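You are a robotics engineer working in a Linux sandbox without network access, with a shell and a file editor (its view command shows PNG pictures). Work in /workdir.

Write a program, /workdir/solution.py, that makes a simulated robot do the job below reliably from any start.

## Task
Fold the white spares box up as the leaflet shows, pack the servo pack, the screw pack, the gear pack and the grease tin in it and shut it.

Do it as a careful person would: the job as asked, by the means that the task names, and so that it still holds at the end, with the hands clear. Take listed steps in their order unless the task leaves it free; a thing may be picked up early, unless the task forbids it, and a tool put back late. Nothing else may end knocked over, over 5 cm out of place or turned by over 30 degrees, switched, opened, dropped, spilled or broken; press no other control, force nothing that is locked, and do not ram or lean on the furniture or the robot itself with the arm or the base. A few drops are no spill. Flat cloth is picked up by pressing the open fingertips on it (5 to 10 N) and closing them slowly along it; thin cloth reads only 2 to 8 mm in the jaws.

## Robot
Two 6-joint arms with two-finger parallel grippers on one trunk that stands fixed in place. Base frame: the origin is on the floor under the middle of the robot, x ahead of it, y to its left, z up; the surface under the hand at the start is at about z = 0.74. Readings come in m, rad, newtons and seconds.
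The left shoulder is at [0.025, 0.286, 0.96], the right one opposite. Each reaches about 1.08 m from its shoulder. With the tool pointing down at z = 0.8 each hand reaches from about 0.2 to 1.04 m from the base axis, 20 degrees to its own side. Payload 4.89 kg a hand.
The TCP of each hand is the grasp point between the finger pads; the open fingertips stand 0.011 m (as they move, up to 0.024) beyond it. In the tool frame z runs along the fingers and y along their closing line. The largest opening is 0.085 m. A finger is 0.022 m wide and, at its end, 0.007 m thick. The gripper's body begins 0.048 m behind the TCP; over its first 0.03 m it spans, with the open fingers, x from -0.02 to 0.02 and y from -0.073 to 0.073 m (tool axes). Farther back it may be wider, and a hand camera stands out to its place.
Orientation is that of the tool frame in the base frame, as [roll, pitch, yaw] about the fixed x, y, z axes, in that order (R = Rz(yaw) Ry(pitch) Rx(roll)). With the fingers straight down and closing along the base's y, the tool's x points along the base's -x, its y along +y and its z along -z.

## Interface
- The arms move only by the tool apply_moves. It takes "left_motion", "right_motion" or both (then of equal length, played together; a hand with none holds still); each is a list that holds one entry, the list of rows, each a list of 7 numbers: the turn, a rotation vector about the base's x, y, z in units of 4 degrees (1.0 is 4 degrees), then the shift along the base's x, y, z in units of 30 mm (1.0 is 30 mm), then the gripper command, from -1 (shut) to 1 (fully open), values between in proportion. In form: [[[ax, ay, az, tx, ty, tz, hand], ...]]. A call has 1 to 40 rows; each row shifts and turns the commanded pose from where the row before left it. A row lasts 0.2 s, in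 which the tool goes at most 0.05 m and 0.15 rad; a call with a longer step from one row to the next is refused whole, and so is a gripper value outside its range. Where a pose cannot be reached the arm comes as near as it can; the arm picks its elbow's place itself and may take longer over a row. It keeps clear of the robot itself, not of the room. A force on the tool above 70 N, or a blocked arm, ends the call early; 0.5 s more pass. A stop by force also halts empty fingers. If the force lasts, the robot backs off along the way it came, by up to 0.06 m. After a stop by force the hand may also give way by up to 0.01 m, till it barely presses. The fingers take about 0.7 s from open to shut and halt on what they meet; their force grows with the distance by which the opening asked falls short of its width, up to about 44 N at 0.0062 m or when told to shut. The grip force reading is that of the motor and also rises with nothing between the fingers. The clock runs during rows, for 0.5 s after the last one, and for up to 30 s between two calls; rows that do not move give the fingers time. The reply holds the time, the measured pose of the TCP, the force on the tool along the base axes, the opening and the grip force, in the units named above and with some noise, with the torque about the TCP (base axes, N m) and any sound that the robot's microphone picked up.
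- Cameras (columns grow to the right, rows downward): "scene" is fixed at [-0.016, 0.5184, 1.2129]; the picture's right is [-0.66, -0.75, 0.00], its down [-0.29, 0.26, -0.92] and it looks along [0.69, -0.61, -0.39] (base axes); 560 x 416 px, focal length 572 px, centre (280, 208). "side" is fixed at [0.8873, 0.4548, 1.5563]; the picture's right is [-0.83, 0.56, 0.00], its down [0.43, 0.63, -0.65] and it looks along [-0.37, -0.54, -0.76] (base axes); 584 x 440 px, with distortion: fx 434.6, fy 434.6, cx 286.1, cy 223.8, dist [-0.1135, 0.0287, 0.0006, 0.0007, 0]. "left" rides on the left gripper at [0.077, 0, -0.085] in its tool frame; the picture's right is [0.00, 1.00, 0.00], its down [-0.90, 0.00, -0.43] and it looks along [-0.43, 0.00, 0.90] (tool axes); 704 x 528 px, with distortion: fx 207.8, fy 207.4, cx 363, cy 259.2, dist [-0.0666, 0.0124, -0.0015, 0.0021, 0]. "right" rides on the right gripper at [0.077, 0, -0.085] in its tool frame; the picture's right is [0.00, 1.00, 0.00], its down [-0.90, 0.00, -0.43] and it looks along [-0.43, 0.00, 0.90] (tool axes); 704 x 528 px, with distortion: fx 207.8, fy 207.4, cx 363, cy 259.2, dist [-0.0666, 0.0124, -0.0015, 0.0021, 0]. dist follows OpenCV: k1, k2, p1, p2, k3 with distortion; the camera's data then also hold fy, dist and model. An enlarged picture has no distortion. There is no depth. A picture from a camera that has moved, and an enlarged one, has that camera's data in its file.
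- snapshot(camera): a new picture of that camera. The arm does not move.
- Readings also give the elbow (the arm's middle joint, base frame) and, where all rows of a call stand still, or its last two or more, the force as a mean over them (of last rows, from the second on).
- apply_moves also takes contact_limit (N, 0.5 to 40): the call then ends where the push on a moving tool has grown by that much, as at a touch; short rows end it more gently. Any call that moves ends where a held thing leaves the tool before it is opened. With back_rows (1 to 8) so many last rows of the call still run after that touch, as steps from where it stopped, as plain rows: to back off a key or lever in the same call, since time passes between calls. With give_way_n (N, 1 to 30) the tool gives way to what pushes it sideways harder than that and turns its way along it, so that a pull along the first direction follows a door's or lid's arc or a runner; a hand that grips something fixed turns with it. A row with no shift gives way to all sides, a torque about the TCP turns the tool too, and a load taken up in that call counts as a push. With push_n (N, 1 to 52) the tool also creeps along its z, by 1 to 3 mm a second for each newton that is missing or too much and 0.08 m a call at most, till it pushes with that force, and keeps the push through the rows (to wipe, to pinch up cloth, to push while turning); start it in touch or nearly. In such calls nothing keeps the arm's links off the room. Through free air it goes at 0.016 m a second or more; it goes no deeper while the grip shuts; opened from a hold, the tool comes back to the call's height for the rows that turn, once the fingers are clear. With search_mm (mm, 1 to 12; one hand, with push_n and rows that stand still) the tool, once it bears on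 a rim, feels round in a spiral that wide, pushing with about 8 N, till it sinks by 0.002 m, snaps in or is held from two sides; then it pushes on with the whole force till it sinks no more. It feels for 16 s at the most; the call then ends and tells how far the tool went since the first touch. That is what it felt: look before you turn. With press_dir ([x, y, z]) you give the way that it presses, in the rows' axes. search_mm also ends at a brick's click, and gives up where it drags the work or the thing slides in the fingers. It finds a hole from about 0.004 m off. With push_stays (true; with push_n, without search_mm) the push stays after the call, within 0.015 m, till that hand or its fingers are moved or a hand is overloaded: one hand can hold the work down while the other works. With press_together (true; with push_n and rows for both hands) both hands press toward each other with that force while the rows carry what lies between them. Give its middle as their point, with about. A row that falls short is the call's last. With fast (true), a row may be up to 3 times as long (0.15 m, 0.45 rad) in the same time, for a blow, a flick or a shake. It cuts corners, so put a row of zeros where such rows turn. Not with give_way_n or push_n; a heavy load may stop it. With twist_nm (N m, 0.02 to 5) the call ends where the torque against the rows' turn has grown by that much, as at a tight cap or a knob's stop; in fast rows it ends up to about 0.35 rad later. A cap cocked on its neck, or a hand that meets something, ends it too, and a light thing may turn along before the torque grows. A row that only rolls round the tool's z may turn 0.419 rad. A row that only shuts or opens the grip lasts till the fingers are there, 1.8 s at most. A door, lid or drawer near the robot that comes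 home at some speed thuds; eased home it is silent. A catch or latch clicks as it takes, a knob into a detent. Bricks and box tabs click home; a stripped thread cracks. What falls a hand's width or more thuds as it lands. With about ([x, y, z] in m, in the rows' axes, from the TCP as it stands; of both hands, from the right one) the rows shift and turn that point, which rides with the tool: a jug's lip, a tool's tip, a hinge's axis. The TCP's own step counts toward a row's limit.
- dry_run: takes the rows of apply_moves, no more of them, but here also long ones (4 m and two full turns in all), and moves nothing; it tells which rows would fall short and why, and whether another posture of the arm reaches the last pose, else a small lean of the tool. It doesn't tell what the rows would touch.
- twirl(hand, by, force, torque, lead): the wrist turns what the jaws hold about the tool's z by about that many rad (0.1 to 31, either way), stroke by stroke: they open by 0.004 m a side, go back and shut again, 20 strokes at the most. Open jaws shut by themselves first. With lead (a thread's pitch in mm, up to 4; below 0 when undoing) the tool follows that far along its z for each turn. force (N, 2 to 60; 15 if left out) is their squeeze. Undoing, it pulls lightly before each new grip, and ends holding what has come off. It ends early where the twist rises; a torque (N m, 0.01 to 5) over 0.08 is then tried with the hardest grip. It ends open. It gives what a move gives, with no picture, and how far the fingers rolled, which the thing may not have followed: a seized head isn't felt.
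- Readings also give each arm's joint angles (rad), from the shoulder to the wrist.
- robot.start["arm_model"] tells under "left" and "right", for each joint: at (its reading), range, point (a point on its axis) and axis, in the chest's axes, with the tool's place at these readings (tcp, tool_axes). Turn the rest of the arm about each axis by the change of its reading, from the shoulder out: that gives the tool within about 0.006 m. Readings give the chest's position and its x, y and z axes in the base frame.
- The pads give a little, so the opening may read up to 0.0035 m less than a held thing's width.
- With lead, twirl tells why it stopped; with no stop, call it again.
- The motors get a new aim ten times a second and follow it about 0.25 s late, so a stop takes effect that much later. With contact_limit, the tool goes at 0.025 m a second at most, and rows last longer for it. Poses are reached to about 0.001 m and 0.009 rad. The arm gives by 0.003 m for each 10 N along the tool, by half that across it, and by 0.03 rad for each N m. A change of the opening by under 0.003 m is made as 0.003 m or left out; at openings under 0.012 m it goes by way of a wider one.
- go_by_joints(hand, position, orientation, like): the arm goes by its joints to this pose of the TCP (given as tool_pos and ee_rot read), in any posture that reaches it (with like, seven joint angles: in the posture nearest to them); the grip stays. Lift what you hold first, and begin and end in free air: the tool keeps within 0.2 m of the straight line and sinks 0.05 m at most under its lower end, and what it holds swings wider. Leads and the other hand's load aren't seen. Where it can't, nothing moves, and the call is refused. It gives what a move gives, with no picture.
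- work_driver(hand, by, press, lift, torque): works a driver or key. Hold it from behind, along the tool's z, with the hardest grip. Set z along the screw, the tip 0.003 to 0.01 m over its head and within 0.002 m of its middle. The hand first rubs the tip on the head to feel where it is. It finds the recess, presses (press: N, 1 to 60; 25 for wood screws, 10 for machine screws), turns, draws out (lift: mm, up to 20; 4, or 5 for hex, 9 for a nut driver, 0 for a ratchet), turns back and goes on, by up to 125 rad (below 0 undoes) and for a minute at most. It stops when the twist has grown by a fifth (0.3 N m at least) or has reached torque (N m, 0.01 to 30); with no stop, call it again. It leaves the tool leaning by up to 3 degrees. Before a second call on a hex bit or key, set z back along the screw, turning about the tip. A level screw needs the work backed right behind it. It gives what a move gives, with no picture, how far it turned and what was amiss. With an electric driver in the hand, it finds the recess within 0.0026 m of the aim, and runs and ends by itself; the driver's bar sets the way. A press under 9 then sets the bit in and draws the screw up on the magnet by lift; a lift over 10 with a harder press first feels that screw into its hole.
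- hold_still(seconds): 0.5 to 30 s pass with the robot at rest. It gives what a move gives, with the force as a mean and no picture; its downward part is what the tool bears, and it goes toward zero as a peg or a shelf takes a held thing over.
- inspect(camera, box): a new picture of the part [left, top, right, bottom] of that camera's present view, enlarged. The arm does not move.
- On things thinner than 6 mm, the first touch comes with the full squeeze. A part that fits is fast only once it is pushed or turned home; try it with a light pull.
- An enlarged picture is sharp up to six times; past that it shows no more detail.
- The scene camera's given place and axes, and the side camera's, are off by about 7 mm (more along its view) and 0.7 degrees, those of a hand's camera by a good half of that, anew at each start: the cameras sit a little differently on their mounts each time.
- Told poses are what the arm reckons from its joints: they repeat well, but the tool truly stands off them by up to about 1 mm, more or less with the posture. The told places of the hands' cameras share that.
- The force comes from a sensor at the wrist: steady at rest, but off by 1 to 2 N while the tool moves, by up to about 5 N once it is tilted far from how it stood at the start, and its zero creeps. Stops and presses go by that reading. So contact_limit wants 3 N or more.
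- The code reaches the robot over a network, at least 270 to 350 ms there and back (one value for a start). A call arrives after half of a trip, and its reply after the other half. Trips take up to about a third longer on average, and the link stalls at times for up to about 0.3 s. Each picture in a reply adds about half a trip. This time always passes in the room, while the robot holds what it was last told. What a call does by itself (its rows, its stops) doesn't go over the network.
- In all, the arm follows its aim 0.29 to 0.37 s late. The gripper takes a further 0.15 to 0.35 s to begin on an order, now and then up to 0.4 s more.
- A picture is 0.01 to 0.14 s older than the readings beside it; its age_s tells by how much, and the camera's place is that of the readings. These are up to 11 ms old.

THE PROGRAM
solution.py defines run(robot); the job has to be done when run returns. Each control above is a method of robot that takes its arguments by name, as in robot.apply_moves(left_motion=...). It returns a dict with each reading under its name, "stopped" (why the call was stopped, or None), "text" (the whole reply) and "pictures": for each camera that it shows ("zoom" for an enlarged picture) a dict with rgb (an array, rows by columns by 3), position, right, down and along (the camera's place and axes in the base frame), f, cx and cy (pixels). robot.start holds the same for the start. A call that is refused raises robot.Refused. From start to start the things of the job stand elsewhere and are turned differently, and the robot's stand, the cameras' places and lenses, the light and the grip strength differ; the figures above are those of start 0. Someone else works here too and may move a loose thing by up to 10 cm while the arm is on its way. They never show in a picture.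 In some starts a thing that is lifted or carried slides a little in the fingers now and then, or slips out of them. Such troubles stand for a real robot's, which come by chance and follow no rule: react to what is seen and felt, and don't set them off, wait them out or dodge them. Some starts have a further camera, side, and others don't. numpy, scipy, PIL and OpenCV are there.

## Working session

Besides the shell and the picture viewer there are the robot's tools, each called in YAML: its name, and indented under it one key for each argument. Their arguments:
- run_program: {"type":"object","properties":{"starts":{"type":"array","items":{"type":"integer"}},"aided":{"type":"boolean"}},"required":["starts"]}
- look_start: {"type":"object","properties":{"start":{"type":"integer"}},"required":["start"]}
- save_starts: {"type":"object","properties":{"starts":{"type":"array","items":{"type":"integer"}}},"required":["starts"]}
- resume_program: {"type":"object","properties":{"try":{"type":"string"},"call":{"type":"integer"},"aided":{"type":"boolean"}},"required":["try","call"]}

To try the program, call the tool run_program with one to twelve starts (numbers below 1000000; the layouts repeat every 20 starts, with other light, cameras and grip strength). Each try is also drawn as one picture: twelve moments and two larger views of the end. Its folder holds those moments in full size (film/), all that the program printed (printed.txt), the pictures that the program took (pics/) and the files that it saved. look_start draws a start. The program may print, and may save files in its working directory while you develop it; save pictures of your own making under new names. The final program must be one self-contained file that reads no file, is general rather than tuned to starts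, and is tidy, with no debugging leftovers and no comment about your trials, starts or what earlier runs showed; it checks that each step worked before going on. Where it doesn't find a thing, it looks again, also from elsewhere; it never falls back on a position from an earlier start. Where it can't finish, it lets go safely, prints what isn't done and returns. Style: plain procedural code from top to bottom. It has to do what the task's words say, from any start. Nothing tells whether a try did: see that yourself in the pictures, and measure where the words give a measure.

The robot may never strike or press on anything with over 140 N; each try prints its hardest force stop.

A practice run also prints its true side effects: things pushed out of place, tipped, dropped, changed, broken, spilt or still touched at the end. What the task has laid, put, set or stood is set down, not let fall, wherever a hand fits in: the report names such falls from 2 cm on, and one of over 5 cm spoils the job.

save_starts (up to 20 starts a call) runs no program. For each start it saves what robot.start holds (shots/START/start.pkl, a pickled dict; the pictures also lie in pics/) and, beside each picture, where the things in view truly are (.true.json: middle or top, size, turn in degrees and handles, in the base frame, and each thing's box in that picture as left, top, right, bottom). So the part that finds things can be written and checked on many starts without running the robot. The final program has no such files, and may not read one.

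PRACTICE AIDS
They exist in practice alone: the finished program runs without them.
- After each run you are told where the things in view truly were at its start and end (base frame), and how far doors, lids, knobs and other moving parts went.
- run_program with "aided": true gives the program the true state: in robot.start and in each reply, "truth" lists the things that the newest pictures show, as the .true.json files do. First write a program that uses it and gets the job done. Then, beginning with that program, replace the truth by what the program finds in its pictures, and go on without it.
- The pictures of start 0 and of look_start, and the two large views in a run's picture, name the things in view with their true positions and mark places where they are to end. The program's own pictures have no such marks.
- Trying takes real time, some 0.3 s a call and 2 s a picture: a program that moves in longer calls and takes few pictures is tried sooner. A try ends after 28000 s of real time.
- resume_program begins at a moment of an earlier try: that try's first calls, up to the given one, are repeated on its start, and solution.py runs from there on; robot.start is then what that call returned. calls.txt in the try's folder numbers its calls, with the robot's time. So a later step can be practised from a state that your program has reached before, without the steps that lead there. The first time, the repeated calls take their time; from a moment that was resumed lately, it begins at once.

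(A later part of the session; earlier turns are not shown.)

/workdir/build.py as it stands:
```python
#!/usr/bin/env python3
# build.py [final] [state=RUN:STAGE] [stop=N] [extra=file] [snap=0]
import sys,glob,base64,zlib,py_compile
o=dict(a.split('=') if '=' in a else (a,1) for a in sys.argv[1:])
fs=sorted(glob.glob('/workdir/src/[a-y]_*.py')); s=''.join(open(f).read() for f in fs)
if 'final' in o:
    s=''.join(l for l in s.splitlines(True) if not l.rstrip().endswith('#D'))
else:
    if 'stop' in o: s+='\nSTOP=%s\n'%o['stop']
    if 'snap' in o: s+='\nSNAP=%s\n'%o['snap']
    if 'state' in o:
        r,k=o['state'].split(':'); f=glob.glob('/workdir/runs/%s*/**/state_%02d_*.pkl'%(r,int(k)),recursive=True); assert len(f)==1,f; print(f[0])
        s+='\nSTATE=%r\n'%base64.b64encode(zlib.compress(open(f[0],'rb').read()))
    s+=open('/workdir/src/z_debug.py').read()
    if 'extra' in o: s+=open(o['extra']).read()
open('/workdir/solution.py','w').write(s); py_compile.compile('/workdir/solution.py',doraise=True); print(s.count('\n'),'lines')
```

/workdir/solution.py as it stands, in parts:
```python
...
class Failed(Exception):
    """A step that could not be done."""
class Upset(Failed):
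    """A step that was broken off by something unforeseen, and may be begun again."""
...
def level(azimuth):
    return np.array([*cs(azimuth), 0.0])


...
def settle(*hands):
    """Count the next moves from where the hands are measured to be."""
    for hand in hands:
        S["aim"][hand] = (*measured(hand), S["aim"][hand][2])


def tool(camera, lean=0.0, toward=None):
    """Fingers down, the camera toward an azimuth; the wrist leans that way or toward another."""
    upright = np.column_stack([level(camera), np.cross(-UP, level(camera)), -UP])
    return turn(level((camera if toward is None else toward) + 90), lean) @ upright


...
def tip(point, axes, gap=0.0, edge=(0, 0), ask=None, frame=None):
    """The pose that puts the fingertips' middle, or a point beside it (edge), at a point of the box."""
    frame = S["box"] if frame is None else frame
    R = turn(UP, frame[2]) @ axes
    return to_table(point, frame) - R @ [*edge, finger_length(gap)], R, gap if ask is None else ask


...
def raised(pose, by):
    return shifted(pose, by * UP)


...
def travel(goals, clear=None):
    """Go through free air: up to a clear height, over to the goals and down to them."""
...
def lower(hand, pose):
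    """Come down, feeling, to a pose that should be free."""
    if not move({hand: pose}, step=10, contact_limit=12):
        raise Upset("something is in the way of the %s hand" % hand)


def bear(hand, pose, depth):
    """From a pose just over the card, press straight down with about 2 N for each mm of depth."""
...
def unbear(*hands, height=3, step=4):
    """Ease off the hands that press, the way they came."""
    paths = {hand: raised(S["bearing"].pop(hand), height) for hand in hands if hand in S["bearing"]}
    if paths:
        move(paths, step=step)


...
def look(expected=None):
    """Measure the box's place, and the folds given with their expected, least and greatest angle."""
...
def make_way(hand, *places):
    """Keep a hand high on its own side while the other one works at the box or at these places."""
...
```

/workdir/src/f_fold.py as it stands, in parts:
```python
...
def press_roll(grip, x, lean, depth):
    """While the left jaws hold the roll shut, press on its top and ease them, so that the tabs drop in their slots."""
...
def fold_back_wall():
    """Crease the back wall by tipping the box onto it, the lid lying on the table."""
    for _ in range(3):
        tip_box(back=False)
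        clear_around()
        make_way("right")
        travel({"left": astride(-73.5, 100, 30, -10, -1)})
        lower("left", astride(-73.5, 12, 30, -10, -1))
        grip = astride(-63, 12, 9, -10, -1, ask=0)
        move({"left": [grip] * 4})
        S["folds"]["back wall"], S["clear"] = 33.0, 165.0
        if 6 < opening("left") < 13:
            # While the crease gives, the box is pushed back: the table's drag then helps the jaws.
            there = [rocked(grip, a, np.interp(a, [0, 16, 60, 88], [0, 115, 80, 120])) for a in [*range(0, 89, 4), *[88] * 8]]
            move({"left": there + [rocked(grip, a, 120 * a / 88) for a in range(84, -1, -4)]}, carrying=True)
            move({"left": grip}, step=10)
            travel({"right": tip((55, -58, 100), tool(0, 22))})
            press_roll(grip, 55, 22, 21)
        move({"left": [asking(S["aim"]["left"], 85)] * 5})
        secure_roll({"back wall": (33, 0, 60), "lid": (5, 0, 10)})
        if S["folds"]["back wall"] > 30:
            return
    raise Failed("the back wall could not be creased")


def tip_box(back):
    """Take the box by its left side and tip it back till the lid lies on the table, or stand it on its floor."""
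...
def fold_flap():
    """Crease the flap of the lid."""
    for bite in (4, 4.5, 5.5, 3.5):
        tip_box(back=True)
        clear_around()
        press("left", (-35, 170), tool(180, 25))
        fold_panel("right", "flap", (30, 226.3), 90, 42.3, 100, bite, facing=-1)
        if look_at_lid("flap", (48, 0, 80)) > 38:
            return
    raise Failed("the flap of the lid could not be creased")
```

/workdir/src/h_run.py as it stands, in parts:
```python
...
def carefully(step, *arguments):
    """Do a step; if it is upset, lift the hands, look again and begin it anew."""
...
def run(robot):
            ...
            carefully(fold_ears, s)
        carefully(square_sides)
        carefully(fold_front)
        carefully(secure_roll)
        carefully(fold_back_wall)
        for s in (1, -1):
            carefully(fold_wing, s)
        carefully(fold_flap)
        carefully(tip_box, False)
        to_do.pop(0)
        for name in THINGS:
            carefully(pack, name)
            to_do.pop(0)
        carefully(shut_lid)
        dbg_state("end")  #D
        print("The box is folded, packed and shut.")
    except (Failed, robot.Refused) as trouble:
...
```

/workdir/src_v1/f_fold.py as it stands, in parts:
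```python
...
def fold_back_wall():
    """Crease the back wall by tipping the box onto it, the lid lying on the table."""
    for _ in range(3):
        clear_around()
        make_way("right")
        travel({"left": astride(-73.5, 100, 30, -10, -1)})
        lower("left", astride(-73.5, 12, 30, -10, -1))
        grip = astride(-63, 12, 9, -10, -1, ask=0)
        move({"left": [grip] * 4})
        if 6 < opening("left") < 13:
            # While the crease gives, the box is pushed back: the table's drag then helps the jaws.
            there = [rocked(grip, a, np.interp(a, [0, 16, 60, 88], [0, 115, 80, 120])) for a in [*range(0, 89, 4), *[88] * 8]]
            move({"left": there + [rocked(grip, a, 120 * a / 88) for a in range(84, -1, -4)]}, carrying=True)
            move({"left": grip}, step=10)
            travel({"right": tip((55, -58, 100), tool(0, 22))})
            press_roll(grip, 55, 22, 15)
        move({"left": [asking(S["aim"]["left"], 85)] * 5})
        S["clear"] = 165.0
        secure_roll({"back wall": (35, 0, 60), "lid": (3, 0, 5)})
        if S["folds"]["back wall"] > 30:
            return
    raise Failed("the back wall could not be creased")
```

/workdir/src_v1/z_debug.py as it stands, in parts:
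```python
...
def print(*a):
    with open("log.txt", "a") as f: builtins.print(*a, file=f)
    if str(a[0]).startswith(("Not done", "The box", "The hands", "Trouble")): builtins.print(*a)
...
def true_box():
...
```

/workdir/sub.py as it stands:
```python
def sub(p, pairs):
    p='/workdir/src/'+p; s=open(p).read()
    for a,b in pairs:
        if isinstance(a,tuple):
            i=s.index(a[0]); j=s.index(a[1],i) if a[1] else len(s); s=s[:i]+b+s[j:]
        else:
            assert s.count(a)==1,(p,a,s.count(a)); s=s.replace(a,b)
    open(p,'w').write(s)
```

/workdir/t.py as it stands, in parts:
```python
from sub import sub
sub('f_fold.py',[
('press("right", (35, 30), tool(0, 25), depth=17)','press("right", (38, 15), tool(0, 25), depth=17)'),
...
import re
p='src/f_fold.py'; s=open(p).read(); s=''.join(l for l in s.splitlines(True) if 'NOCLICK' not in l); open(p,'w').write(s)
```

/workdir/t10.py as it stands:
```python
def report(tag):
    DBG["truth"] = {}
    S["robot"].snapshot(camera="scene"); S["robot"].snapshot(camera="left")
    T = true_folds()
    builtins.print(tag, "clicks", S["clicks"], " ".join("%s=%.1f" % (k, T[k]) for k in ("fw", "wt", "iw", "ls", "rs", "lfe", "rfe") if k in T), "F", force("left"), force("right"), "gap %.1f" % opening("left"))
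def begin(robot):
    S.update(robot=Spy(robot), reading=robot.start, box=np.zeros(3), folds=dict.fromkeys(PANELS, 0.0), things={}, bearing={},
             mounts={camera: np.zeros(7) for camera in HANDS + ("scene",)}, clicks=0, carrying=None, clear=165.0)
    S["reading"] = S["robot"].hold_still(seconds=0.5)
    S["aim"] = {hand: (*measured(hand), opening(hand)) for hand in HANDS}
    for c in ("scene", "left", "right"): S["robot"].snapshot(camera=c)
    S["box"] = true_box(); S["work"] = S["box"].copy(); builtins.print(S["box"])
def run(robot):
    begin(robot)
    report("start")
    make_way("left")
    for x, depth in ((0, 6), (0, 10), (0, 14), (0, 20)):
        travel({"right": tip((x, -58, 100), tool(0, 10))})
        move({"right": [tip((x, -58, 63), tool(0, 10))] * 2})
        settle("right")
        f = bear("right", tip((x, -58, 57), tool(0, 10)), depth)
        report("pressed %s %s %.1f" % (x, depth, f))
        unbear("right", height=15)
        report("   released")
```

run_program:
  starts: [155,46,47,14,28,38]
  aided: true

```text
start 155: the program ran to its end; ended at 636 s after 242 calls; force stops 0; side effects: none; picture: runs/081_start155/film.png
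truly, at the start (base frame, m): white spares box middle [0.622, -0.037, 0.741], turned -58.0 degrees; servo pack middle [0.447, 0.124, 0.75], turned 81.0 degrees; white spares box inside top [0.623, -0.036, 0.743], turned -58.0 degrees; screw pack middle [0.82, -0.202, 0.748], turned -120.0 degrees; gear pack middle [0.64, 0.171, 0.748], turned 144.0 degrees; grease tin middle [0.899, -0.06, 0.748], turned -143.0 degrees; white spares box right front ear middle [0.604, -0.174, 0.741], turned to -0.0 degrees (shut 90.0, open 0.0); box leaflet middle [0.852, 0.23, 0.883], turned -45.0 degrees; white spares box right side middle [0.678, -0.128, 0.741], turned to -0.0 degrees (shut 90.0, open 0.0); white spares box left lid wing middle [0.718, 0.135, 0.741], turned to 0.0 degrees (shut 90.0, open 0.0); white spares box left back ear middle [0.639, 0.1, 0.741], turned to 0.0 degrees (shut 90.0, open 0.0); white spares box front wall middle [0.548, -0.083, 0.741], turned to -0.0 degrees (shut 90.0, open 0.0); white spares box wall top middle [0.523, -0.098, 0.741], turned to -0.0 degrees (shut 90.0, open 0.0); white spares box inner wall middle [0.499, -0.113, 0.741], turned to -0.0 degrees (shut 90.0, open 0.0); white spares box right back ear middle [0.752, -0.082, 0.741], turned to 0.0 degrees (shut 90.0, open 0.0); white spares box left side middle [0.565, 0.055, 0.741], turned to -0.0 degrees (shut 90.0, open 0.0)
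truly, at the end (base frame, m): white spares box middle [0.53, 0.03, 0.741], turned -88.0 degrees; servo pack middle [0.45, 0.21, 0.75], turned 90.0 degrees; white spares box inside top [0.532, 0.03, 0.743], turned -88.0 degrees; screw pack middle [0.82, -0.202, 0.748], turned -120.0 degrees; gear pack middle [0.61, 0.24, 0.748], turned -180.0 degrees; grease tin middle [0.899, -0.06, 0.748], turned -143.0 degrees; white spares box left lid wing middle [0.678, 0.131, 0.806], turned to 0.6 degrees (shut 90.0, open 0.0); white spares box right lid wing middle [0.685, -0.06, 0.806], turned to 0.5 degrees (shut 90.0, open 0.0); white spares box left back ear middle [0.589, 0.085, 0.767], turned to 84.0 degrees (shut 90.0, open 0.0); white spares box right back ear middle [0.593, -0.022, 0.767], turned to 84.0 degrees (shut 90.0, open 0.0); white spares box lid flap middle [0.74, 0.037, 0.851], turned to 0.1 degrees (shut 90.0, open 0.0); white spares box lid middle [0.679, 0.035, 0.804], turned to 5.0 degrees (shut 90.0, open 0.0); white spares box right side middle [0.533, -0.052, 0.767], turned to 89.0 degrees (shut 90.0, open 0.0); white spares box left side middle [0.527, 0.111, 0.767], turned to 89.0 degrees (shut 90.0, open 0.0); white spares box back wall middle [0.613, 0.033, 0.755], turned to 32.7 degrees (shut 90.0, open 0.0); white spares box right front ear middle [0.474, -0.025, 0.767], turned to 89.6 degrees (shut 90.0, open 0.0)
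truly, parts that move: white spares box right front ear turns from 90 (shut) to 0 (open) degrees: -0 at the start, -39.3 to 153.5 on the way, 89.6 at the end; white spares box right side turns from 90 (shut) to 0 (open) degrees: -0 at the start, -0 to 151.1 on the way, 89 at the end; white spares box left lid wing turns from 90 (shut) to 0 (open) degrees: 0 at the start, 0 to 0.6 on the way, 0.6 at the end; white spares box left back ear turns from 90 (shut) to 0 (open) degrees: 0 at the start, -43.2 to 153 on the way, 84 at the end; white spares box front wall turns from 90 (shut) to 0 (open) degrees: -0 at the start, -0 to 90.6 on the way, 89.5 at the end; white spares box wall top turns from 90 (shut) to 0 (open) degrees: -0 at the start, -0 to 85.3 on the way, 84 at the end; white spares box inner wall turns from 90 (shut) to 0 (open) degrees: -0 at the start, -0 to 130.2 on the way, 95.2 at the end; white spares box right back ear turns from 90 (shut) to 0 (open) degrees: 0 at the start, -39.7 to 152.6 on the way, 84 at the end
The box is folded, packed and shut.

start 46: the program ran to its end; ended at 473 s after 161 calls; force stops 0; side effects: none; picture: runs/081_start46/film.png
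truly, at the start (base frame, m): white spares box middle [0.518, 0.015, 0.741], turned -84.0 degrees; servo pack middle [0.478, 0.298, 0.75], turned -94.0 degrees; white spares box inside top [0.52, 0.015, 0.743], turned -84.0 degrees; screw pack middle [0.461, -0.191, 0.748], turned -69.0 degrees; gear pack middle [0.757, 0.278, 0.748], turned 91.0 degrees; grease tin middle [0.619, -0.185, 0.748], turned -33.0 degrees; white spares box left back ear middle [0.593, 0.131, 0.741], turned to 0.0 degrees (shut 90.0, open 0.0); white spares box left side middle [0.506, 0.122, 0.741], turned to -0.0 degrees (shut 90.0, open 0.0); white spares box right back ear middle [0.616, -0.082, 0.741], turned to 0.0 degrees (shut 90.0, open 0.0); white spares box right side middle [0.53, -0.091, 0.741], turned to -0.0 degrees (shut 90.0, open 0.0); white spares box left lid wing middle [0.679, 0.129, 0.741], turned to 0.0 degrees (shut 90.0, open 0.0); white spares box right lid wing middle [0.7, -0.061, 0.741], turned to 0.0 degrees (shut 90.0, open 0.0); white spares box left front ear middle [0.419, 0.112, 0.741], turned to -0.0 degrees (shut 90.0, open 0.0); turntable middle [0.62, -0.465, 0.766], turned -90.0 degrees; ring bearing middle [0.5, -0.435, 0.745], turned -90.0 degrees; white spares box right front ear middle [0.443, -0.101, 0.741], turned to -0.0 degrees (shut 90.0, open 0.0)
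truly, at the end (base frame, m): white spares box middle [0.524, 0.045, 0.741], turned -88.0 degrees; servo pack middle [0.478, 0.298, 0.75], turned -94.0 degrees; white spares box inside top [0.526, 0.045, 0.743], turned -88.0 degrees; screw pack middle [0.461, -0.191, 0.748], turned -69.0 degrees; gear pack middle [0.757, 0.278, 0.748], turned 91.0 degrees; grease tin middle [0.619, -0.185, 0.748], turned -33.0 degrees; white spares box left lid wing middle [0.673, 0.146, 0.806], turned to 0.3 degrees (shut 90.0, open 0.0); white spares box right lid wing middle [0.679, -0.046, 0.806], turned to 0.5 degrees (shut 90.0, open 0.0); white spares box left back ear middle [0.583, 0.1, 0.767], turned to 85.0 degrees (shut 90.0, open 0.0); white spares box right back ear middle [0.587, -0.006, 0.767], turned to 85.0 degrees (shut 90.0, open 0.0); white spares box lid flap middle [0.735, 0.052, 0.851], turned to 0.1 degrees (shut 90.0, open 0.0); white spares box lid middle [0.674, 0.05, 0.804], turned to 4.4 degrees (shut 90.0, open 0.0); white spares box right side middle [0.527, -0.037, 0.767], turned to 89.7 degrees (shut 90.0, open 0.0); white spares box left side middle [0.522, 0.126, 0.767], turned to 89.7 degrees (shut 90.0, open 0.0); white spares box back wall middle [0.608, 0.048, 0.755], turned to 33.0 degrees (shut 90.0, open 0.0); white spares box right front ear middle [0.468, -0.01, 0.767], turned to 89.6 degrees (shut 90.0, open 0.0)
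truly, parts that move: white spares box left back ear turns from 90 (shut) to 0 (open) degrees: 0 at the start, -40.4 to 152.3 on the way, 85 at the end; white spares box left side turns from 90 (shut) to 0 (open) degrees: -0 at the start, -0 to 151.3 on the way, 89.7 at the end; white spares box right back ear turns from 90 (shut) to 0 (open) degrees: 0 at the start, -46.2 to 152.9 on the way, 85 at the end; white spares box right side turns from 90 (shut) to 0 (open) degrees: -0 at the start, -0 to 152.8 on the way, 89.7 at the end; white spares box left lid wing turns from 90 (shut) to 0 (open) degrees: 0 at the start, 0 to 0.3 on the way, 0.3 at the end; white spares box right lid wing turns from 90 (shut) to 0 (open) degrees: 0 at the start, 0 to 0.5 on the way, 0.5 at the end; white spares box left front ear turns from 90 (shut) to 0 (open) degrees: -0 at the start, -40 to 151.3 on the way, 89.6 at the end; white spares box right front ear turns from 90 (shut) to 0 (open) degrees: -0 at the start, -45.8 to 152.3 on the way, 89.6 at the end
The box is folded, packed and shut.

start 47: the program ran to its end; ended at 523 s after 180 calls; force stops 0; side effects: none; picture: runs/081_start47/film.png
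truly, at the start (base frame, m): white spares box middle [0.566, -0.079, 0.741], turned -111.0 degrees; servo pack middle [0.617, 0.159, 0.75], turned 99.0 degrees; white spares box inside top [0.567, -0.08, 0.743], turned -111.0 degrees; screw pack middle [0.497, -0.27, 0.748], turned 113.0 degrees; gear pack middle [0.517, 0.126, 0.748], turned -24.0 degrees; grease tin middle [0.595, -0.279, 0.748], turned 96.0 degrees; white spares box right back ear middle [0.607, -0.211, 0.741], turned to 0.0 degrees (shut 90.0, open 0.0); white spares box right side middle [0.526, -0.179, 0.741], turned to -0.0 degrees (shut 90.0, open 0.0); white spares box right lid wing middle [0.691, -0.231, 0.741], turned to 0.0 degrees (shut 90.0, open 0.0); white spares box left front ear middle [0.523, 0.052, 0.741], turned to -0.0 degrees (shut 90.0, open 0.0); white spares box right front ear middle [0.445, -0.147, 0.741], turned to -0.0 degrees (shut 90.0, open 0.0); ring bearing middle [0.5, -0.485, 0.745], turned -90.0 degrees; white spares box left side middle [0.605, 0.02, 0.741], turned to -0.0 degrees (shut 90.0, open 0.0); white spares box back wall middle [0.647, -0.111, 0.741], turned to -0.0 degrees (shut 90.0, open 0.0); turntable middle [0.62, -0.515, 0.766], turned -90.0 degrees; white spares box lid middle [0.723, -0.141, 0.741], turned to -0.0 degrees (shut 90.0, open 0.0)
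truly, at the end (base frame, m): white spares box middle [0.529, 0.045, 0.741], turned -89.0 degrees; servo pack middle [0.621, 0.22, 0.75], turned 89.0 degrees; white spares box inside top [0.531, 0.045, 0.743], turned -89.0 degrees; screw pack middle [0.497, -0.27, 0.748], turned 113.0 degrees; gear pack middle [0.52, 0.251, 0.748], turned 0.0 degrees; grease tin middle [0.595, -0.279, 0.748], turned 96.0 degrees; white spares box left lid wing middle [0.679, 0.142, 0.807], turned to 1.0 degrees (shut 90.0, open 0.0); white spares box right lid wing middle [0.681, -0.049, 0.806], turned to 0.9 degrees (shut 90.0, open 0.0); white spares box right back ear middle [0.59, -0.008, 0.767], turned to 84.4 degrees (shut 90.0, open 0.0); white spares box left back ear middle [0.589, 0.099, 0.767], turned to 84.4 degrees (shut 90.0, open 0.0); white spares box lid flap middle [0.737, 0.047, 0.854], turned to 0.2 degrees (shut 90.0, open 0.0); white spares box lid middle [0.678, 0.046, 0.804], turned to 7.2 degrees (shut 90.0, open 0.0); white spares box right side middle [0.53, -0.037, 0.767], turned to 89.4 degrees (shut 90.0, open 0.0); white spares box left side middle [0.528, 0.127, 0.767], turned to 89.4 degrees (shut 90.0, open 0.0); white spares box back wall middle [0.612, 0.046, 0.755], turned to 32.1 degrees (shut 90.0, open 0.0); white spares box right front ear middle [0.471, -0.008, 0.767], turned to 89.6 degrees (shut 90.0, open 0.0)
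truly, parts that move: white spares box right back ear turns from 90 (shut) to 0 (open) degrees: 0 at the start, -35.6 to 152.7 on the way, 84.4 at the end; white spares box right side turns from 90 (shut) to 0 (open) degrees: -0 at the start, -0 to 150.1 on the way, 89.4 at the end; white spares box right lid wing turns from 90 (shut) to 0 (open) degrees: 0 at the start, 0 to 0.9 on the way, 0.9 at the end; white spares box left front ear turns from 90 (shut) to 0 (open) degrees: -0 at the start, -44.9 to 151.9 on the way, 89.6 at the end; white spares box right front ear turns from 90 (shut) to 0 (open) degrees: -0 at the start, -35.2 to 152.3 on the way, 89.6 at the end; white spares box left side turns from 90 (shut) to 0 (open) degrees: -0 at the start, -0 to 152.5 on the way, 89.4 at the end; white spares box back wall turns from 90 (shut) to 0 (open) degrees: -0 at the start, -0.7 to 48.3 on the way, 32.1 at the end; white spares box lid turns from 90 (shut) to 0 (open) degrees: -0 at the start, -0.1 to 7.2 on the way, 7.2 at the end
The box is folded, packed and shut.

start 14: the program ran to its end; ended at 629 s after 242 calls; force stops 0; side effects: none; picture: runs/081_start14/film.png
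truly, at the start (base frame, m): white spares box middle [0.522, -0.01, 0.741], turned -100.0 degrees; servo pack middle [0.729, 0.175, 0.75], turned -23.0 degrees; white spares box inside top [0.524, -0.01, 0.743], turned -100.0 degrees; screw pack middle [0.396, -0.177, 0.748], turned -82.0 degrees; gear pack middle [0.625, 0.203, 0.748], turned 49.0 degrees; grease tin middle [0.613, -0.224, 0.748], turned 167.0 degrees; white spares box right back ear middle [0.589, -0.13, 0.741], turned to 0.0 degrees (shut 90.0, open 0.0); white spares box right side middle [0.503, -0.115, 0.741], turned to -0.0 degrees (shut 90.0, open 0.0); white spares box right lid wing middle [0.675, -0.134, 0.741], turned to 0.0 degrees (shut 90.0, open 0.0); ring bearing middle [0.5, -0.435, 0.745], turned -90.0 degrees; white spares box right front ear middle [0.417, -0.1, 0.741], turned to -0.0 degrees (shut 90.0, open 0.0); turntable middle [0.62, -0.465, 0.766], turned -90.0 degrees; white spares box back wall middle [0.608, -0.025, 0.741], turned to -0.0 degrees (shut 90.0, open 0.0); white spares box left back ear middle [0.626, 0.08, 0.741], turned to 0.0 degrees (shut 90.0, open 0.0); white spares box left side middle [0.541, 0.096, 0.741], turned to -0.0 degrees (shut 90.0, open 0.0); white spares box lid middle [0.689, -0.039, 0.741], turned to -0.0 degrees (shut 90.0, open 0.0)
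truly, at the end (base frame, m): white spares box middle [0.531, 0.041, 0.741], turned -90.0 degrees; servo pack middle [0.78, 0.19, 0.75], turned 0.0 degrees; white spares box inside top [0.532, 0.041, 0.743], turned -90.0 degrees; screw pack middle [0.396, -0.177, 0.748], turned -82.0 degrees; gear pack middle [0.62, 0.22, 0.748], turned 90.0 degrees; grease tin middle [0.613, -0.224, 0.748], turned 167.0 degrees; white spares box left lid wing middle [0.681, 0.138, 0.806], turned to 1.1 degrees (shut 90.0, open 0.0); white spares box right lid wing middle [0.683, -0.053, 0.806], turned to 1.1 degrees (shut 90.0, open 0.0); white spares box left back ear middle [0.591, 0.095, 0.767], turned to 84.1 degrees (shut 90.0, open 0.0); white spares box right back ear middle [0.592, -0.012, 0.767], turned to 84.1 degrees (shut 90.0, open 0.0); white spares box lid flap middle [0.74, 0.043, 0.852], turned to 0.2 degrees (shut 90.0, open 0.0); white spares box lid middle [0.68, 0.042, 0.804], turned to 7.7 degrees (shut 90.0, open 0.0); white spares box right side middle [0.531, -0.04, 0.767], turned to 89.3 degrees (shut 90.0, open 0.0); white spares box left side middle [0.53, 0.123, 0.767], turned to 89.3 degrees (shut 90.0, open 0.0); white spares box back wall middle [0.614, 0.042, 0.755], turned to 31.2 degrees (shut 90.0, open 0.0); white spares box right front ear middle [0.473, -0.012, 0.767], turned to 89.6 degrees (shut 90.0, open 0.0)
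truly, parts that move: white spares box right back ear turns from 90 (shut) to 0 (open) degrees: 0 at the start, -39.1 to 152.1 on the way, 84.1 at the end; white spares box right side turns from 90 (shut) to 0 (open) degrees: -0 at the start, -0 to 151 on the way, 89.3 at the end; white spares box right lid wing turns from 90 (shut) to 0 (open) degrees: 0 at the start, 0 to 1.1 on the way, 1.1 at the end; white spares box right front ear turns from 90 (shut) to 0 (open) degrees: -0 at the start, -38.7 to 151.9 on the way, 89.6 at the end; white spares box back wall turns from 90 (shut) to 0 (open) degrees: -0 at the start, -1.1 to 48.4 on the way, 31.2 at the end; white spares box left back ear turns from 90 (shut) to 0 (open) degrees: 0 at the start, -41.9 to 151.9 on the way, 84.1 at the end; white spares box left side turns from 90 (shut) to 0 (open) degrees: -0 at the start, -0 to 151.7 on the way, 89.3 at the end; white spares box lid turns from 90 (shut) to 0 (open) degrees: -0 at the start, -0.1 to 7.7 on the way, 7.7 at the end
The box is folded, packed and shut.

start 28: the program ran to its end; ended at 579 s after 227 calls; force stops 0; side effects: none; picture: runs/081_start28/film.png
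truly, at the start (base frame, m): white spares box middle [0.578, 0.034, 0.741], turned -57.0 degrees; servo pack middle [0.532, 0.259, 0.75], turned -170.0 degrees; white spares box inside top [0.579, 0.034, 0.743], turned -57.0 degrees; screw pack middle [0.502, -0.236, 0.748], turned -50.0 degrees; gear pack middle [0.701, 0.315, 0.748], turned 55.0 degrees; grease tin middle [0.418, -0.159, 0.748], turned -2.0 degrees; turntable middle [0.62, -0.415, 0.766], turned -90.0 degrees; white spares box left back ear middle [0.592, 0.17, 0.741], turned to 0.0 degrees (shut 90.0, open 0.0); white spares box left side middle [0.519, 0.124, 0.741], turned to -0.0 degrees (shut 90.0, open 0.0); white spares box right side middle [0.636, -0.057, 0.741], turned to -0.0 degrees (shut 90.0, open 0.0); white spares box left lid wing middle [0.67, 0.207, 0.741], turned to 0.0 degrees (shut 90.0, open 0.0); white spares box right front ear middle [0.562, -0.104, 0.741], turned to -0.0 degrees (shut 90.0, open 0.0); large servo middle [0.675, -0.505, 0.76], turned -90.0 degrees; ring bearing middle [0.5, -0.385, 0.745], turned -90.0 degrees; white spares box right back ear middle [0.708, -0.009, 0.741], turned to 0.0 degrees (shut 90.0, open 0.0); white spares box left front ear middle [0.446, 0.076, 0.741], turned to -0.0 degrees (shut 90.0, open 0.0)
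truly, at the end (base frame, m): white spares box middle [0.527, 0.048, 0.741], turned -88.0 degrees; servo pack middle [0.532, 0.259, 0.75], turned -170.0 degrees; white spares box inside top [0.529, 0.048, 0.743], turned -88.0 degrees; screw pack middle [0.502, -0.236, 0.748], turned -50.0 degrees; gear pack middle [0.701, 0.315, 0.748], turned 55.0 degrees; grease tin middle [0.41, -0.171, 0.748], turned -2.0 degrees; white spares box left lid wing middle [0.674, 0.15, 0.807], turned to 0.5 degrees (shut 90.0, open 0.0); white spares box right lid wing middle [0.682, -0.041, 0.807], turned to 0.5 degrees (shut 90.0, open 0.0); white spares box left back ear middle [0.585, 0.104, 0.767], turned to 85.1 degrees (shut 90.0, open 0.0); white spares box lid flap middle [0.737, 0.057, 0.852], turned to 0.2 degrees (shut 90.0, open 0.0); white spares box right back ear middle [0.59, -0.002, 0.767], turned to 85.3 degrees (shut 90.0, open 0.0); white spares box lid middle [0.676, 0.055, 0.805], turned to 3.6 degrees (shut 90.0, open 0.0); white spares box right side middle [0.531, -0.033, 0.767], turned to 89.8 degrees (shut 90.0, open 0.0); white spares box left side middle [0.523, 0.13, 0.767], turned to 89.7 degrees (shut 90.0, open 0.0); white spares box back wall middle [0.61, 0.052, 0.756], turned to 34.0 degrees (shut 90.0, open 0.0); white spares box right front ear middle [0.471, -0.006, 0.767], turned to 89.6 degrees (shut 90.0, open 0.0)
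truly, parts that move: white spares box left back ear turns from 90 (shut) to 0 (open) degrees: 0 at the start, -37.7 to 152.8 on the way, 85.1 at the end; white spares box left side turns from 90 (shut) to 0 (open) degrees: -0 at the start, -0 to 150.6 on the way, 89.7 at the end; white spares box right side turns from 90 (shut) to 0 (open) degrees: -0 at the start, -0 to 151.2 on the way, 89.8 at the end; white spares box left lid wing turns from 90 (shut) to 0 (open) degrees: 0 at the start, 0 to 0.5 on the way, 0.5 at the end; white spares box right front ear turns from 90 (shut) to 0 (open) degrees: -0 at the start, -39.5 to 151.2 on the way, 89.6 at the end; white spares box right back ear turns from 90 (shut) to 0 (open) degrees: 0 at the start, -39.9 to 153 on the way, 85.3 at the end; white spares box left front ear turns from 90 (shut) to 0 (open) degrees: -0 at the start, -37.2 to 151.2 on the way, 89.6 at the end; white spares box back wall turns from 90 (shut) to 0 (open) degrees: -0 at the start, -0.7 to 48.7 on the way, 34 at the end
The box is folded, packed and shut.

start 38: the program ran to its end; ended at 535 s after 201 calls; force stops 0; side effects: none; picture: runs/081_start38/film.png
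truly, at the start (base frame, m): white spares box middle [0.619, 0.141, 0.741], turned -100.0 degrees; servo pack middle [0.464, 0.409, 0.75], turned 139.0 degrees; white spares box inside top [0.621, 0.141, 0.743], turned -100.0 degrees; screw pack middle [0.738, -0.116, 0.748], turned -20.0 degrees; gear pack middle [0.816, 0.286, 0.748], turned -117.0 degrees; grease tin middle [0.5, -0.013, 0.748], turned -112.0 degrees; white spares box right side middle [0.601, 0.035, 0.741], turned to -0.0 degrees (shut 90.0, open 0.0); white spares box right front ear middle [0.515, 0.05, 0.741], turned to -0.0 degrees (shut 90.0, open 0.0); white spares box left front ear middle [0.551, 0.261, 0.741], turned to -0.0 degrees (shut 90.0, open 0.0); white spares box right back ear middle [0.686, 0.021, 0.741], turned to 0.0 degrees (shut 90.0, open 0.0); white spares box left side middle [0.637, 0.247, 0.741], turned to -0.0 degrees (shut 90.0, open 0.0); white spares box front wall middle [0.533, 0.156, 0.741], turned to -0.0 degrees (shut 90.0, open 0.0); white spares box wall top middle [0.505, 0.161, 0.741], turned to -0.0 degrees (shut 90.0, open 0.0); white spares box right lid wing middle [0.772, 0.017, 0.741], turned to 0.0 degrees (shut 90.0, open 0.0); white spares box left back ear middle [0.723, 0.231, 0.741], turned to 0.0 degrees (shut 90.0, open 0.0); white spares box back wall middle [0.705, 0.126, 0.741], turned to -0.0 degrees (shut 90.0, open 0.0)
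truly, at the end (base frame, m): white spares box middle [0.526, 0.046, 0.741], turned -88.0 degrees; servo pack middle [0.464, 0.409, 0.75], turned 139.0 degrees; white spares box inside top [0.528, 0.046, 0.743], turned -88.0 degrees; screw pack middle [0.771, -0.12, 0.748], turned 0.0 degrees; gear pack middle [0.816, 0.286, 0.748], turned -117.0 degrees; grease tin middle [0.47, -0.14, 0.748], turned -112.0 degrees; white spares box left lid wing middle [0.675, 0.146, 0.806], turned to 0.7 degrees (shut 90.0, open 0.0); white spares box right lid wing middle [0.68, -0.045, 0.806], turned to 0.6 degrees (shut 90.0, open 0.0); white spares box left back ear middle [0.585, 0.101, 0.767], turned to 84.4 degrees (shut 90.0, open 0.0); white spares box right back ear middle [0.589, -0.006, 0.767], turned to 84.4 degrees (shut 90.0, open 0.0); white spares box lid flap middle [0.736, 0.052, 0.852], turned to 0.3 degrees (shut 90.0, open 0.0); white spares box lid middle [0.675, 0.05, 0.804], turned to 6.6 degrees (shut 90.0, open 0.0); white spares box right side middle [0.529, -0.036, 0.767], turned to 89.5 degrees (shut 90.0, open 0.0); white spares box left side middle [0.524, 0.127, 0.767], turned to 89.5 degrees (shut 90.0, open 0.0); white spares box back wall middle [0.61, 0.048, 0.755], turned to 31.8 degrees (shut 90.0, open 0.0); white spares box right front ear middle [0.469, -0.009, 0.767], turned to 89.6 degrees (shut 90.0, open 0.0)
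truly, parts that move: white spares box right side turns from 90 (shut) to 0 (open) degrees: -0 at the start, -0 to 152.7 on the way, 89.5 at the end; white spares box right front ear turns from 90 (shut) to 0 (open) degrees: -0 at the start, -45.5 to 151.6 on the way, 89.6 at the end; white spares box left front ear turns from 90 (shut) to 0 (open) degrees: -0 at the start, -41.2 to 153.2 on the way, 89.6 at the end; white spares box right back ear turns from 90 (shut) to 0 (open) degrees: 0 at the start, -45.9 to 151.6 on the way, 84.4 at the end; white spares box left side turns from 90 (shut) to 0 (open) degrees: -0 at the start, -0 to 151.6 on the way, 89.5 at the end; white spares box front wall turns from 90 (shut) to 0 (open) degrees: -0 at the start, -0 to 90.4 on the way, 89.4 at the end; white spares box wall top turns from 90 (shut) to 0 (open) degrees: -0 at the start, -0.4 to 91.9 on the way, 91.9 at the end; white spares box right lid wing turns from 90 (shut) to 0 (open) degrees: 0 at the start, 0 to 0.6 on the way, 0.6 at the end
The box is folded, packed and shut.
```

```bash
cd /workdir && cp final_v2.py solution.py; for r in runs/081_*; do echo $r; sed -n '/stage 7/,$p' $r/log.txt | grep -E "stage|heard|look" | sed -E 's/.*(#[0-9]+) look.*(wt=[0-9()]*) (iw=[0-9()]*).*/\1 \2 \3/' | cut -c1-130 | tr '\n' '|'; echo; done
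```

```text
runs/081_start14
== stage 7 fold_front call 169 t 432.4|  >> #209 heard: click, click|== stage 8 secure_roll call 211 t 550.0|#214 wt=83(83) iw=97(96)|== stage 9 fold_back_wall call 219 t 564.7|#237 wt=83(89) iw=97(90)|
runs/081_start155
== stage 7 fold_front call 169 t 438.4|  >> #209 heard: click, click|== stage 8 secure_roll call 211 t 558.0|#214 wt=83(84) iw=97(95)|== stage 9 fold_back_wall call 219 t 572.4|#237 wt=83(84) iw=97(95)|
runs/081_start28
== stage 7 fold_front call 160 t 401.3|  >> #194 heard: click, click|== stage 8 secure_roll call 196 t 503.5|#199 wt=83(88) iw=97(91)|== stage 9 fold_back_wall call 204 t 518.1|#222 wt=83(94) iw=97(86)|
runs/081_start38
== stage 7 fold_front call 139 t 370.0|  >> #171 heard: click, click|== stage 8 secure_roll call 175 t 468.5|#178 wt=83(89) iw=97(90)|== stage 9 fold_back_wall call 178 t 473.0|#196 wt=83(92) iw=97(87)|
runs/081_start46
== stage 7 fold_front call 102 t 306.9|  >> #136 heard: click, click|== stage 8 secure_roll call 140 t 414.4|#143 wt=83(89) iw=97(90)|== stage 9 fold_back_wall call 143 t 418.9|#161 wt=83(94) iw=97(85)|
runs/081_start47
== stage 7 fold_front call 124 t 357.2|  >> #157 heard: click, click|== stage 8 secure_roll call 159 t 463.4|#162 wt=83(88) iw=97(91)|== stage 9 fold_back_wall call 162 t 468.1|#180 wt=83(91) iw=97(88)|
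```

```bash
cd /workdir && python3 - <<'EOF'
from sub import sub
sub('f_fold.py',[("press_roll(grip, 55, 22, 21)","press_roll(grip, 55, 22, 15)")])
s=open('src/f_fold.py').read()
assert s.rstrip().endswith('raise Failed("the flap of the lid could not be creased")'), s[-300:]
s=s.rstrip('\n')+'''


def seat_roll():
    """Stand the box on its floor and press the front roll firmly home, so that its top lies level."""
    tip_box(back=False)
    make_way("left")
    top = tip((0, -58, 57), tool(0, 10))
    travel({"right": raised(top, 45)})
    lower("right", raised(top, 6))
    settle("right")
    if bear("right", top, 21) < 20:
        raise Upset("the front roll is not felt under the hand")
    unbear("right", height=15)
    look()
'''
open('src/f_fold.py','w').write(s)
sub('h_run.py',[("carefully(tip_box, False)","carefully(seat_roll)")])
EOF
./build.py final && diff final_v2.py solution.py; ./build.py state=081_start155:10 stop=14 snap=0; sed -n 1014,1037p final_v2.py; sed -n 593,599p final_v2.py
```

```text
1676 lines
1469a1470,1483
> def seat_roll():
>     """Stand the box on its floor and press the front roll firmly home, so that its top lies level."""
>     tip_box(back=False)
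>     make_way("left")
>     top = tip((0, -58, 57), tool(0, 10))
>     travel({"right": raised(top, 45)})
>     lower("right", raised(top, 6))
>     settle("right")
>     if bear("right", top, 21) < 20:
>         raise Upset("the front roll is not felt under the hand")
>     unbear("right", height=15)
>     look()
> 
> 
1650c1664
<         carefully(tip_box, False)
---
>         carefully(seat_roll)
/workdir/runs/081_start155/state_10_242.pkl
1810 lines
def pack(name):
    """Set a thing down in the box, clear of where the lid's wings and flap come."""
    for _ in range(6):
        grasp = pick(name, lengthwise=True)
        if grasp is None:
            if in_box(name):
                return
            if floor_under(S["things"][name]):
                draw_clear(name)
            else:
                set_aside(name, work_zones(S["box"]))
            continue
        place = place_in_box(name, grasp)
        placed = carry(name, grasp, S["things"][name] if place is None else place)
        if place is None:
            raise Failed("there is no room in the box for the " + name)
        lies = S["things"][name]
        look()
        S["things"][name] = lies
        if placed and in_box(name):
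            return
    raise Failed("the %s is not in the box" % name)


def rest(*hands):
    """Lift the hands to where their cameras see the whole box."""
    unbear(*hands)
    x, y, _ = S["box"]
    travel({hand: viewing(min(x + 20, 600), np.clip(y, -100, 140) - 135 * SIDE[hand], 275) for hand in hands})
```

resume_program:
  try: "081_start155"
  call: 242
  aided: true

```text
start 155: the program ran to its end; ended at 900 s after 101 calls; force stops 0; side effects: none; picture: runs/082_start155/film.png
truly, at the start (base frame, m): white spares box middle [0.622, -0.037, 0.741], turned -58.0 degrees; servo pack middle [0.447, 0.124, 0.75], turned 81.0 degrees; white spares box inside top [0.623, -0.036, 0.743], turned -58.0 degrees; screw pack middle [0.82, -0.202, 0.748], turned -120.0 degrees; gear pack middle [0.64, 0.171, 0.748], turned 144.0 degrees; grease tin middle [0.899, -0.06, 0.748], turned -143.0 degrees; white spares box right front ear middle [0.604, -0.174, 0.741], turned to -0.0 degrees (shut 90.0, open 0.0); box leaflet middle [0.852, 0.23, 0.883], turned -45.0 degrees; white spares box right side middle [0.678, -0.128, 0.741], turned to -0.0 degrees (shut 90.0, open 0.0); white spares box left lid wing middle [0.718, 0.135, 0.741], turned to 0.0 degrees (shut 90.0, open 0.0); white spares box left back ear middle [0.639, 0.1, 0.741], turned to 0.0 degrees (shut 90.0, open 0.0); white spares box front wall middle [0.548, -0.083, 0.741], turned to -0.0 degrees (shut 90.0, open 0.0); white spares box wall top middle [0.523, -0.098, 0.741], turned to -0.0 degrees (shut 90.0, open 0.0); white spares box inner wall middle [0.499, -0.113, 0.741], turned to -0.0 degrees (shut 90.0, open 0.0); white spares box right back ear middle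 [0.752, -0.082, 0.741], turned to 0.0 degrees (shut 90.0, open 0.0); white spares box left side middle [0.565, 0.055, 0.741], turned to -0.0 degrees (shut 90.0, open 0.0)
truly, at the end (base frame, m): white spares box middle [0.528, 0.029, 0.741], turned -88.0 degrees; servo pack middle [0.45, 0.21, 0.75], turned 90.0 degrees; white spares box inside top [0.529, 0.029, 0.743], turned -88.0 degrees; screw pack middle [0.82, -0.202, 0.748], turned -120.0 degrees; gear pack middle [0.61, 0.24, 0.748], turned -180.0 degrees; grease tin middle [0.899, -0.06, 0.748], turned -143.0 degrees; white spares box left lid wing middle [0.667, 0.11, 0.819], turned to 89.2 degrees (shut 90.0, open 0.0); white spares box right lid wing middle [0.671, -0.044, 0.819], turned to 89.3 degrees (shut 90.0, open 0.0); white spares box lid flap middle [0.725, 0.034, 0.857], turned to 48.7 degrees (shut 90.0, open 0.0); white spares box right back ear middle [0.59, -0.023, 0.767], turned to 83.9 degrees (shut 90.0, open 0.0); white spares box left back ear middle [0.587, 0.084, 0.767], turned to 84.3 degrees (shut 90.0, open 0.0); white spares box lid middle [0.678, 0.033, 0.803], turned to 3.5 degrees (shut 90.0, open 0.0); white spares box right side middle [0.53, -0.053, 0.767], turned to 89.0 degrees (shut 90.0, open 0.0); white spares box left side middle [0.525, 0.111, 0.767], turned to 89.2 degrees (shut 90.0, open 0.0); white spares box back wall middle [0.611, 0.031, 0.755], turned to 32.8 degrees (shut 90.0, open 0.0); white spares box right front ear middle [0.471, -0.025, 0.768], turned to 89.6 degrees (shut 90.0, open 0.0)
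truly, parts that move: white spares box right front ear turns from 90 (shut) to 0 (open) degrees: -0 at the start, -39.3 to 153.5 on the way, 89.6 at the end; white spares box right side turns from 90 (shut) to 0 (open) degrees: -0 at the start, -0 to 151.1 on the way, 89 at the end; white spares box left lid wing turns from 90 (shut) to 0 (open) degrees: 0 at the start, 0 to 119.8 on the way, 89.2 at the end; white spares box left back ear turns from 90 (shut) to 0 (open) degrees: 0 at the start, -43.2 to 153 on the way, 84.3 at the end; white spares box front wall turns from 90 (shut) to 0 (open) degrees: -0 at the start, -0 to 90.6 on the way, 89.5 at the end; white spares box wall top turns from 90 (shut) to 0 (open) degrees: -0 at the start, -0 to 85.3 on the way, 83.7 at the end; white spares box inner wall turns from 90 (shut) to 0 (open) degrees: -0 at the start, -0 to 130.2 on the way, 95.5 at the end; white spares box right back ear turns from 90 (shut) to 0 (open) degrees: 0 at the start, -39.7 to 152.6 on the way, 83.9 at the end
The box is folded, packed and shut.
```

```bash
cd /workdir && tail -3 runs/082_start155/calls.txt; sed -n '/seat_roll/,$p' runs/082_start155/log.txt; python3 - <<'EOF'
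s=open('t10.py').read()
i=s.index('def run(robot)')
s=s[:i]+'''def run(robot):
    begin(robot)
    report("start")
    make_way("left")
    for depth in (6, 10, 14, 20):
        top = tip((0, -55, 55), tool(-90, 12, 90))
        travel({"right": raised(top, 45)})
        lower("right", raised(top, 6))
        settle("right")
        f = bear("right", top, depth)
        report("pressed %s %.1f" % (depth, f))
        unbear("right", height=15)
        report("   released"); builtins.print(true_box())
'''
open('t10.py','w').write(s)
EOF
./build.py extra=t10.py
```

```text
341 895.6 s snapshot
342 896.2 s snapshot
343 899.5 s apply_moves
== stage 13 seat_roll call 315 t 837.7
  pinched 2.8 [ 1.2 -1.   0.7]
  tipped 2.8 [0.6 0.6 0.5]
#324 look [526.2  30.  -88.5] 0.58  err [-0.2  2.  -0.1] fl=1 fw=91(90) wt=83(84) iw=97(95) bw=33(33) lid=5(3) flap=48(49) ls=95(89) llw=92(89) lfe=90(90) lbe=87(84) rs=94(89) rlw=92(89) rfe=90(90) rbe=86(84)
  unseen grease tin [897. -59.   0.] 0.03 2
bear [-0.8  3.  42.3]
#338 look [526.   28.9 -88.4] 0.49  err [-0.4  1.6  0.1] fw=91(90) wt=83(84) iw=97(96) bw=33(33) lid=5(4) flap=48(49) ls=95(89) llw=92(89) lfe=90(90) lbe=87(84) rs=94(89) rlw=92(89) rfe=90(90) rbe=86(84)
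  unseen grease tin [897. -59.   0.] 0.01 2
The box is folded, packed and shut.
1830 lines
```

resume_program:
  try: "082_start155"
  call: 343
  aided: true

```text
start 155: the program ran to its end; ended at 961 s after 43 calls; force stops 0; side effects: none; picture: runs/083_start155/film.png
truly, at the start (base frame, m): white spares box middle [0.622, -0.037, 0.741], turned -58.0 degrees; servo pack middle [0.447, 0.124, 0.75], turned 81.0 degrees; white spares box inside top [0.623, -0.036, 0.743], turned -58.0 degrees; screw pack middle [0.82, -0.202, 0.748], turned -120.0 degrees; gear pack middle [0.64, 0.171, 0.748], turned 144.0 degrees; grease tin middle [0.899, -0.06, 0.748], turned -143.0 degrees; white spares box right front ear middle [0.604, -0.174, 0.741], turned to -0.0 degrees (shut 90.0, open 0.0); box leaflet middle [0.852, 0.23, 0.883], turned -45.0 degrees; white spares box right side middle [0.678, -0.128, 0.741], turned to -0.0 degrees (shut 90.0, open 0.0); white spares box left lid wing middle [0.718, 0.135, 0.741], turned to 0.0 degrees (shut 90.0, open 0.0); white spares box left back ear middle [0.639, 0.1, 0.741], turned to 0.0 degrees (shut 90.0, open 0.0); white spares box front wall middle [0.548, -0.083, 0.741], turned to -0.0 degrees (shut 90.0, open 0.0); white spares box wall top middle [0.523, -0.098, 0.741], turned to -0.0 degrees (shut 90.0, open 0.0); white spares box inner wall middle [0.499, -0.113, 0.741], turned to -0.0 degrees (shut 90.0, open 0.0); white spares box right back ear middle [0.752, -0.082, 0.741], turned to 0.0 degrees (shut 90.0, open 0.0); white spares box left side middle [0.565, 0.055, 0.741], turned to -0.0 degrees (shut 90.0, open 0.0)
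truly, at the end (base frame, m): white spares box middle [0.526, 0.027, 0.741], turned -88.0 degrees; servo pack middle [0.45, 0.21, 0.75], turned 90.0 degrees; white spares box inside top [0.527, 0.027, 0.743], turned -88.0 degrees; screw pack middle [0.82, -0.202, 0.748], turned -120.0 degrees; gear pack middle [0.61, 0.24, 0.748], turned -180.0 degrees; grease tin middle [0.899, -0.06, 0.748], turned -143.0 degrees; white spares box wall top middle [0.467, 0.025, 0.792], turned to 92.7 degrees (shut 90.0, open 0.0); white spares box inner wall middle [0.471, 0.025, 0.767], turned to 86.5 degrees (shut 90.0, open 0.0); white spares box front wall middle [0.464, 0.025, 0.767], turned to 89.4 degrees (shut 90.0, open 0.0); white spares box left side middle [0.523, 0.109, 0.767], turned to 89.7 degrees (shut 90.0, open 0.0); white spares box right side middle [0.528, -0.054, 0.767], turned to 89.7 degrees (shut 90.0, open 0.0); white spares box left back ear middle [0.585, 0.082, 0.767], turned to 84.6 degrees (shut 90.0, open 0.0); white spares box right back ear middle [0.588, -0.024, 0.767], turned to 84.6 degrees (shut 90.0, open 0.0); white spares box back wall middle [0.609, 0.03, 0.754], turned to 29.9 degrees (shut 90.0, open 0.0); white spares box lid middle [0.678, 0.032, 0.798], turned to 3.7 degrees (shut 90.0, open 0.0); white spares box left lid wing middle [0.668, 0.109, 0.815], turned to 89.2 degrees (shut 90.0, open 0.0)
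truly, parts that move: white spares box right front ear turns from 90 (shut) to 0 (open) degrees: -0 at the start, -0 to -0 on the way, -0 at the end; white spares box right side turns from 90 (shut) to 0 (open) degrees: -0 at the start, -0 to 89.7 on the way, 89.7 at the end; white spares box left lid wing turns from 90 (shut) to 0 (open) degrees: 0 at the start, 0 to 119.8 on the way, 89.2 at the end; white spares box left back ear turns from 90 (shut) to 0 (open) degrees: 0 at the start, 0 to 84.6 on the way, 84.6 at the end; white spares box front wall turns from 90 (shut) to 0 (open) degrees: -0 at the start, -0 to 90.5 on the way, 89.4 at the end; white spares box wall top turns from 90 (shut) to 0 (open) degrees: -0 at the start, -0 to 94 on the way, 92.7 at the end; white spares box inner wall turns from 90 (shut) to 0 (open) degrees: -0 at the start, -0 to 95.5 on the way, 86.5 at the end; white spares box right back ear turns from 90 (shut) to 0 (open) degrees: 0 at the start, 0 to 84.6 on the way, 84.6 at the end
[527.6  29.2 -88.2]
start clicks 0 wt=83.7 ls=89.2 rs=89.0 F [0.3 0.9 0.2] [-0.9 -0.2  0. ] gap 0.0
pressed 6 11.9 clicks 0 fw=89.5 wt=83.7 iw=95.5 ls=89.2 rs=89.0 lfe=89.6 F [ 0.9  0.2 -0.3] [ 0.4 -0.2 11.5] gap 0.0
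   released clicks 0 fw=89.5 wt=83.7 iw=95.5 ls=89.2 rs=89.0 lfe=89.6 F [ 0.6  0.3 -0.2] [-0.3 -0.3 -0.7] gap 0.0
[527.3  29.2 -88.4]
pressed 10 17.8 clicks 0 fw=90.0 wt=83.7 iw=95.4 ls=89.2 rs=89.0 lfe=89.6 F [0.6 0.3 0. ] [ 0.3  1.4 17.3] gap 0.0
   released clicks 0 fw=89.5 wt=83.7 iw=95.4 ls=89.2 rs=89.0 lfe=89.6 F [ 0.8 -0.2 -0.2] [-0.7  0.2 -0.4] gap 0.0
[526.9  28.8 -88.4]
pressed 14 26.9 clicks 0 fw=90.3 wt=90.5 iw=90.1 ls=89.3 rs=89.3 lfe=89.8 F [ 0.5  0.2 -0.1] [ 0.3  2.1 26.9] gap 0.0
   released clicks 0 fw=89.4 wt=89.4 iw=89.8 ls=89.3 rs=89.3 F [ 0.5  0.  -0.4] [-0.6  0.  -0.7] gap 0.0
[526.4  28.7 -88.3]
pressed 20 39.2 clicks 0 fw=90.5 wt=94.0 iw=86.5 ls=89.7 rs=89.7 F [0.7 0.2 0. ] [-0.5  1.4 38.5] gap 0.0
   released clicks 0 fw=89.4 wt=92.7 iw=86.5 ls=89.7 rs=89.7 F [ 0.5  0.1 -0.2] [-0.4  0.3 -0.9] gap 0.0
[525.6  27.2 -88.2]
```

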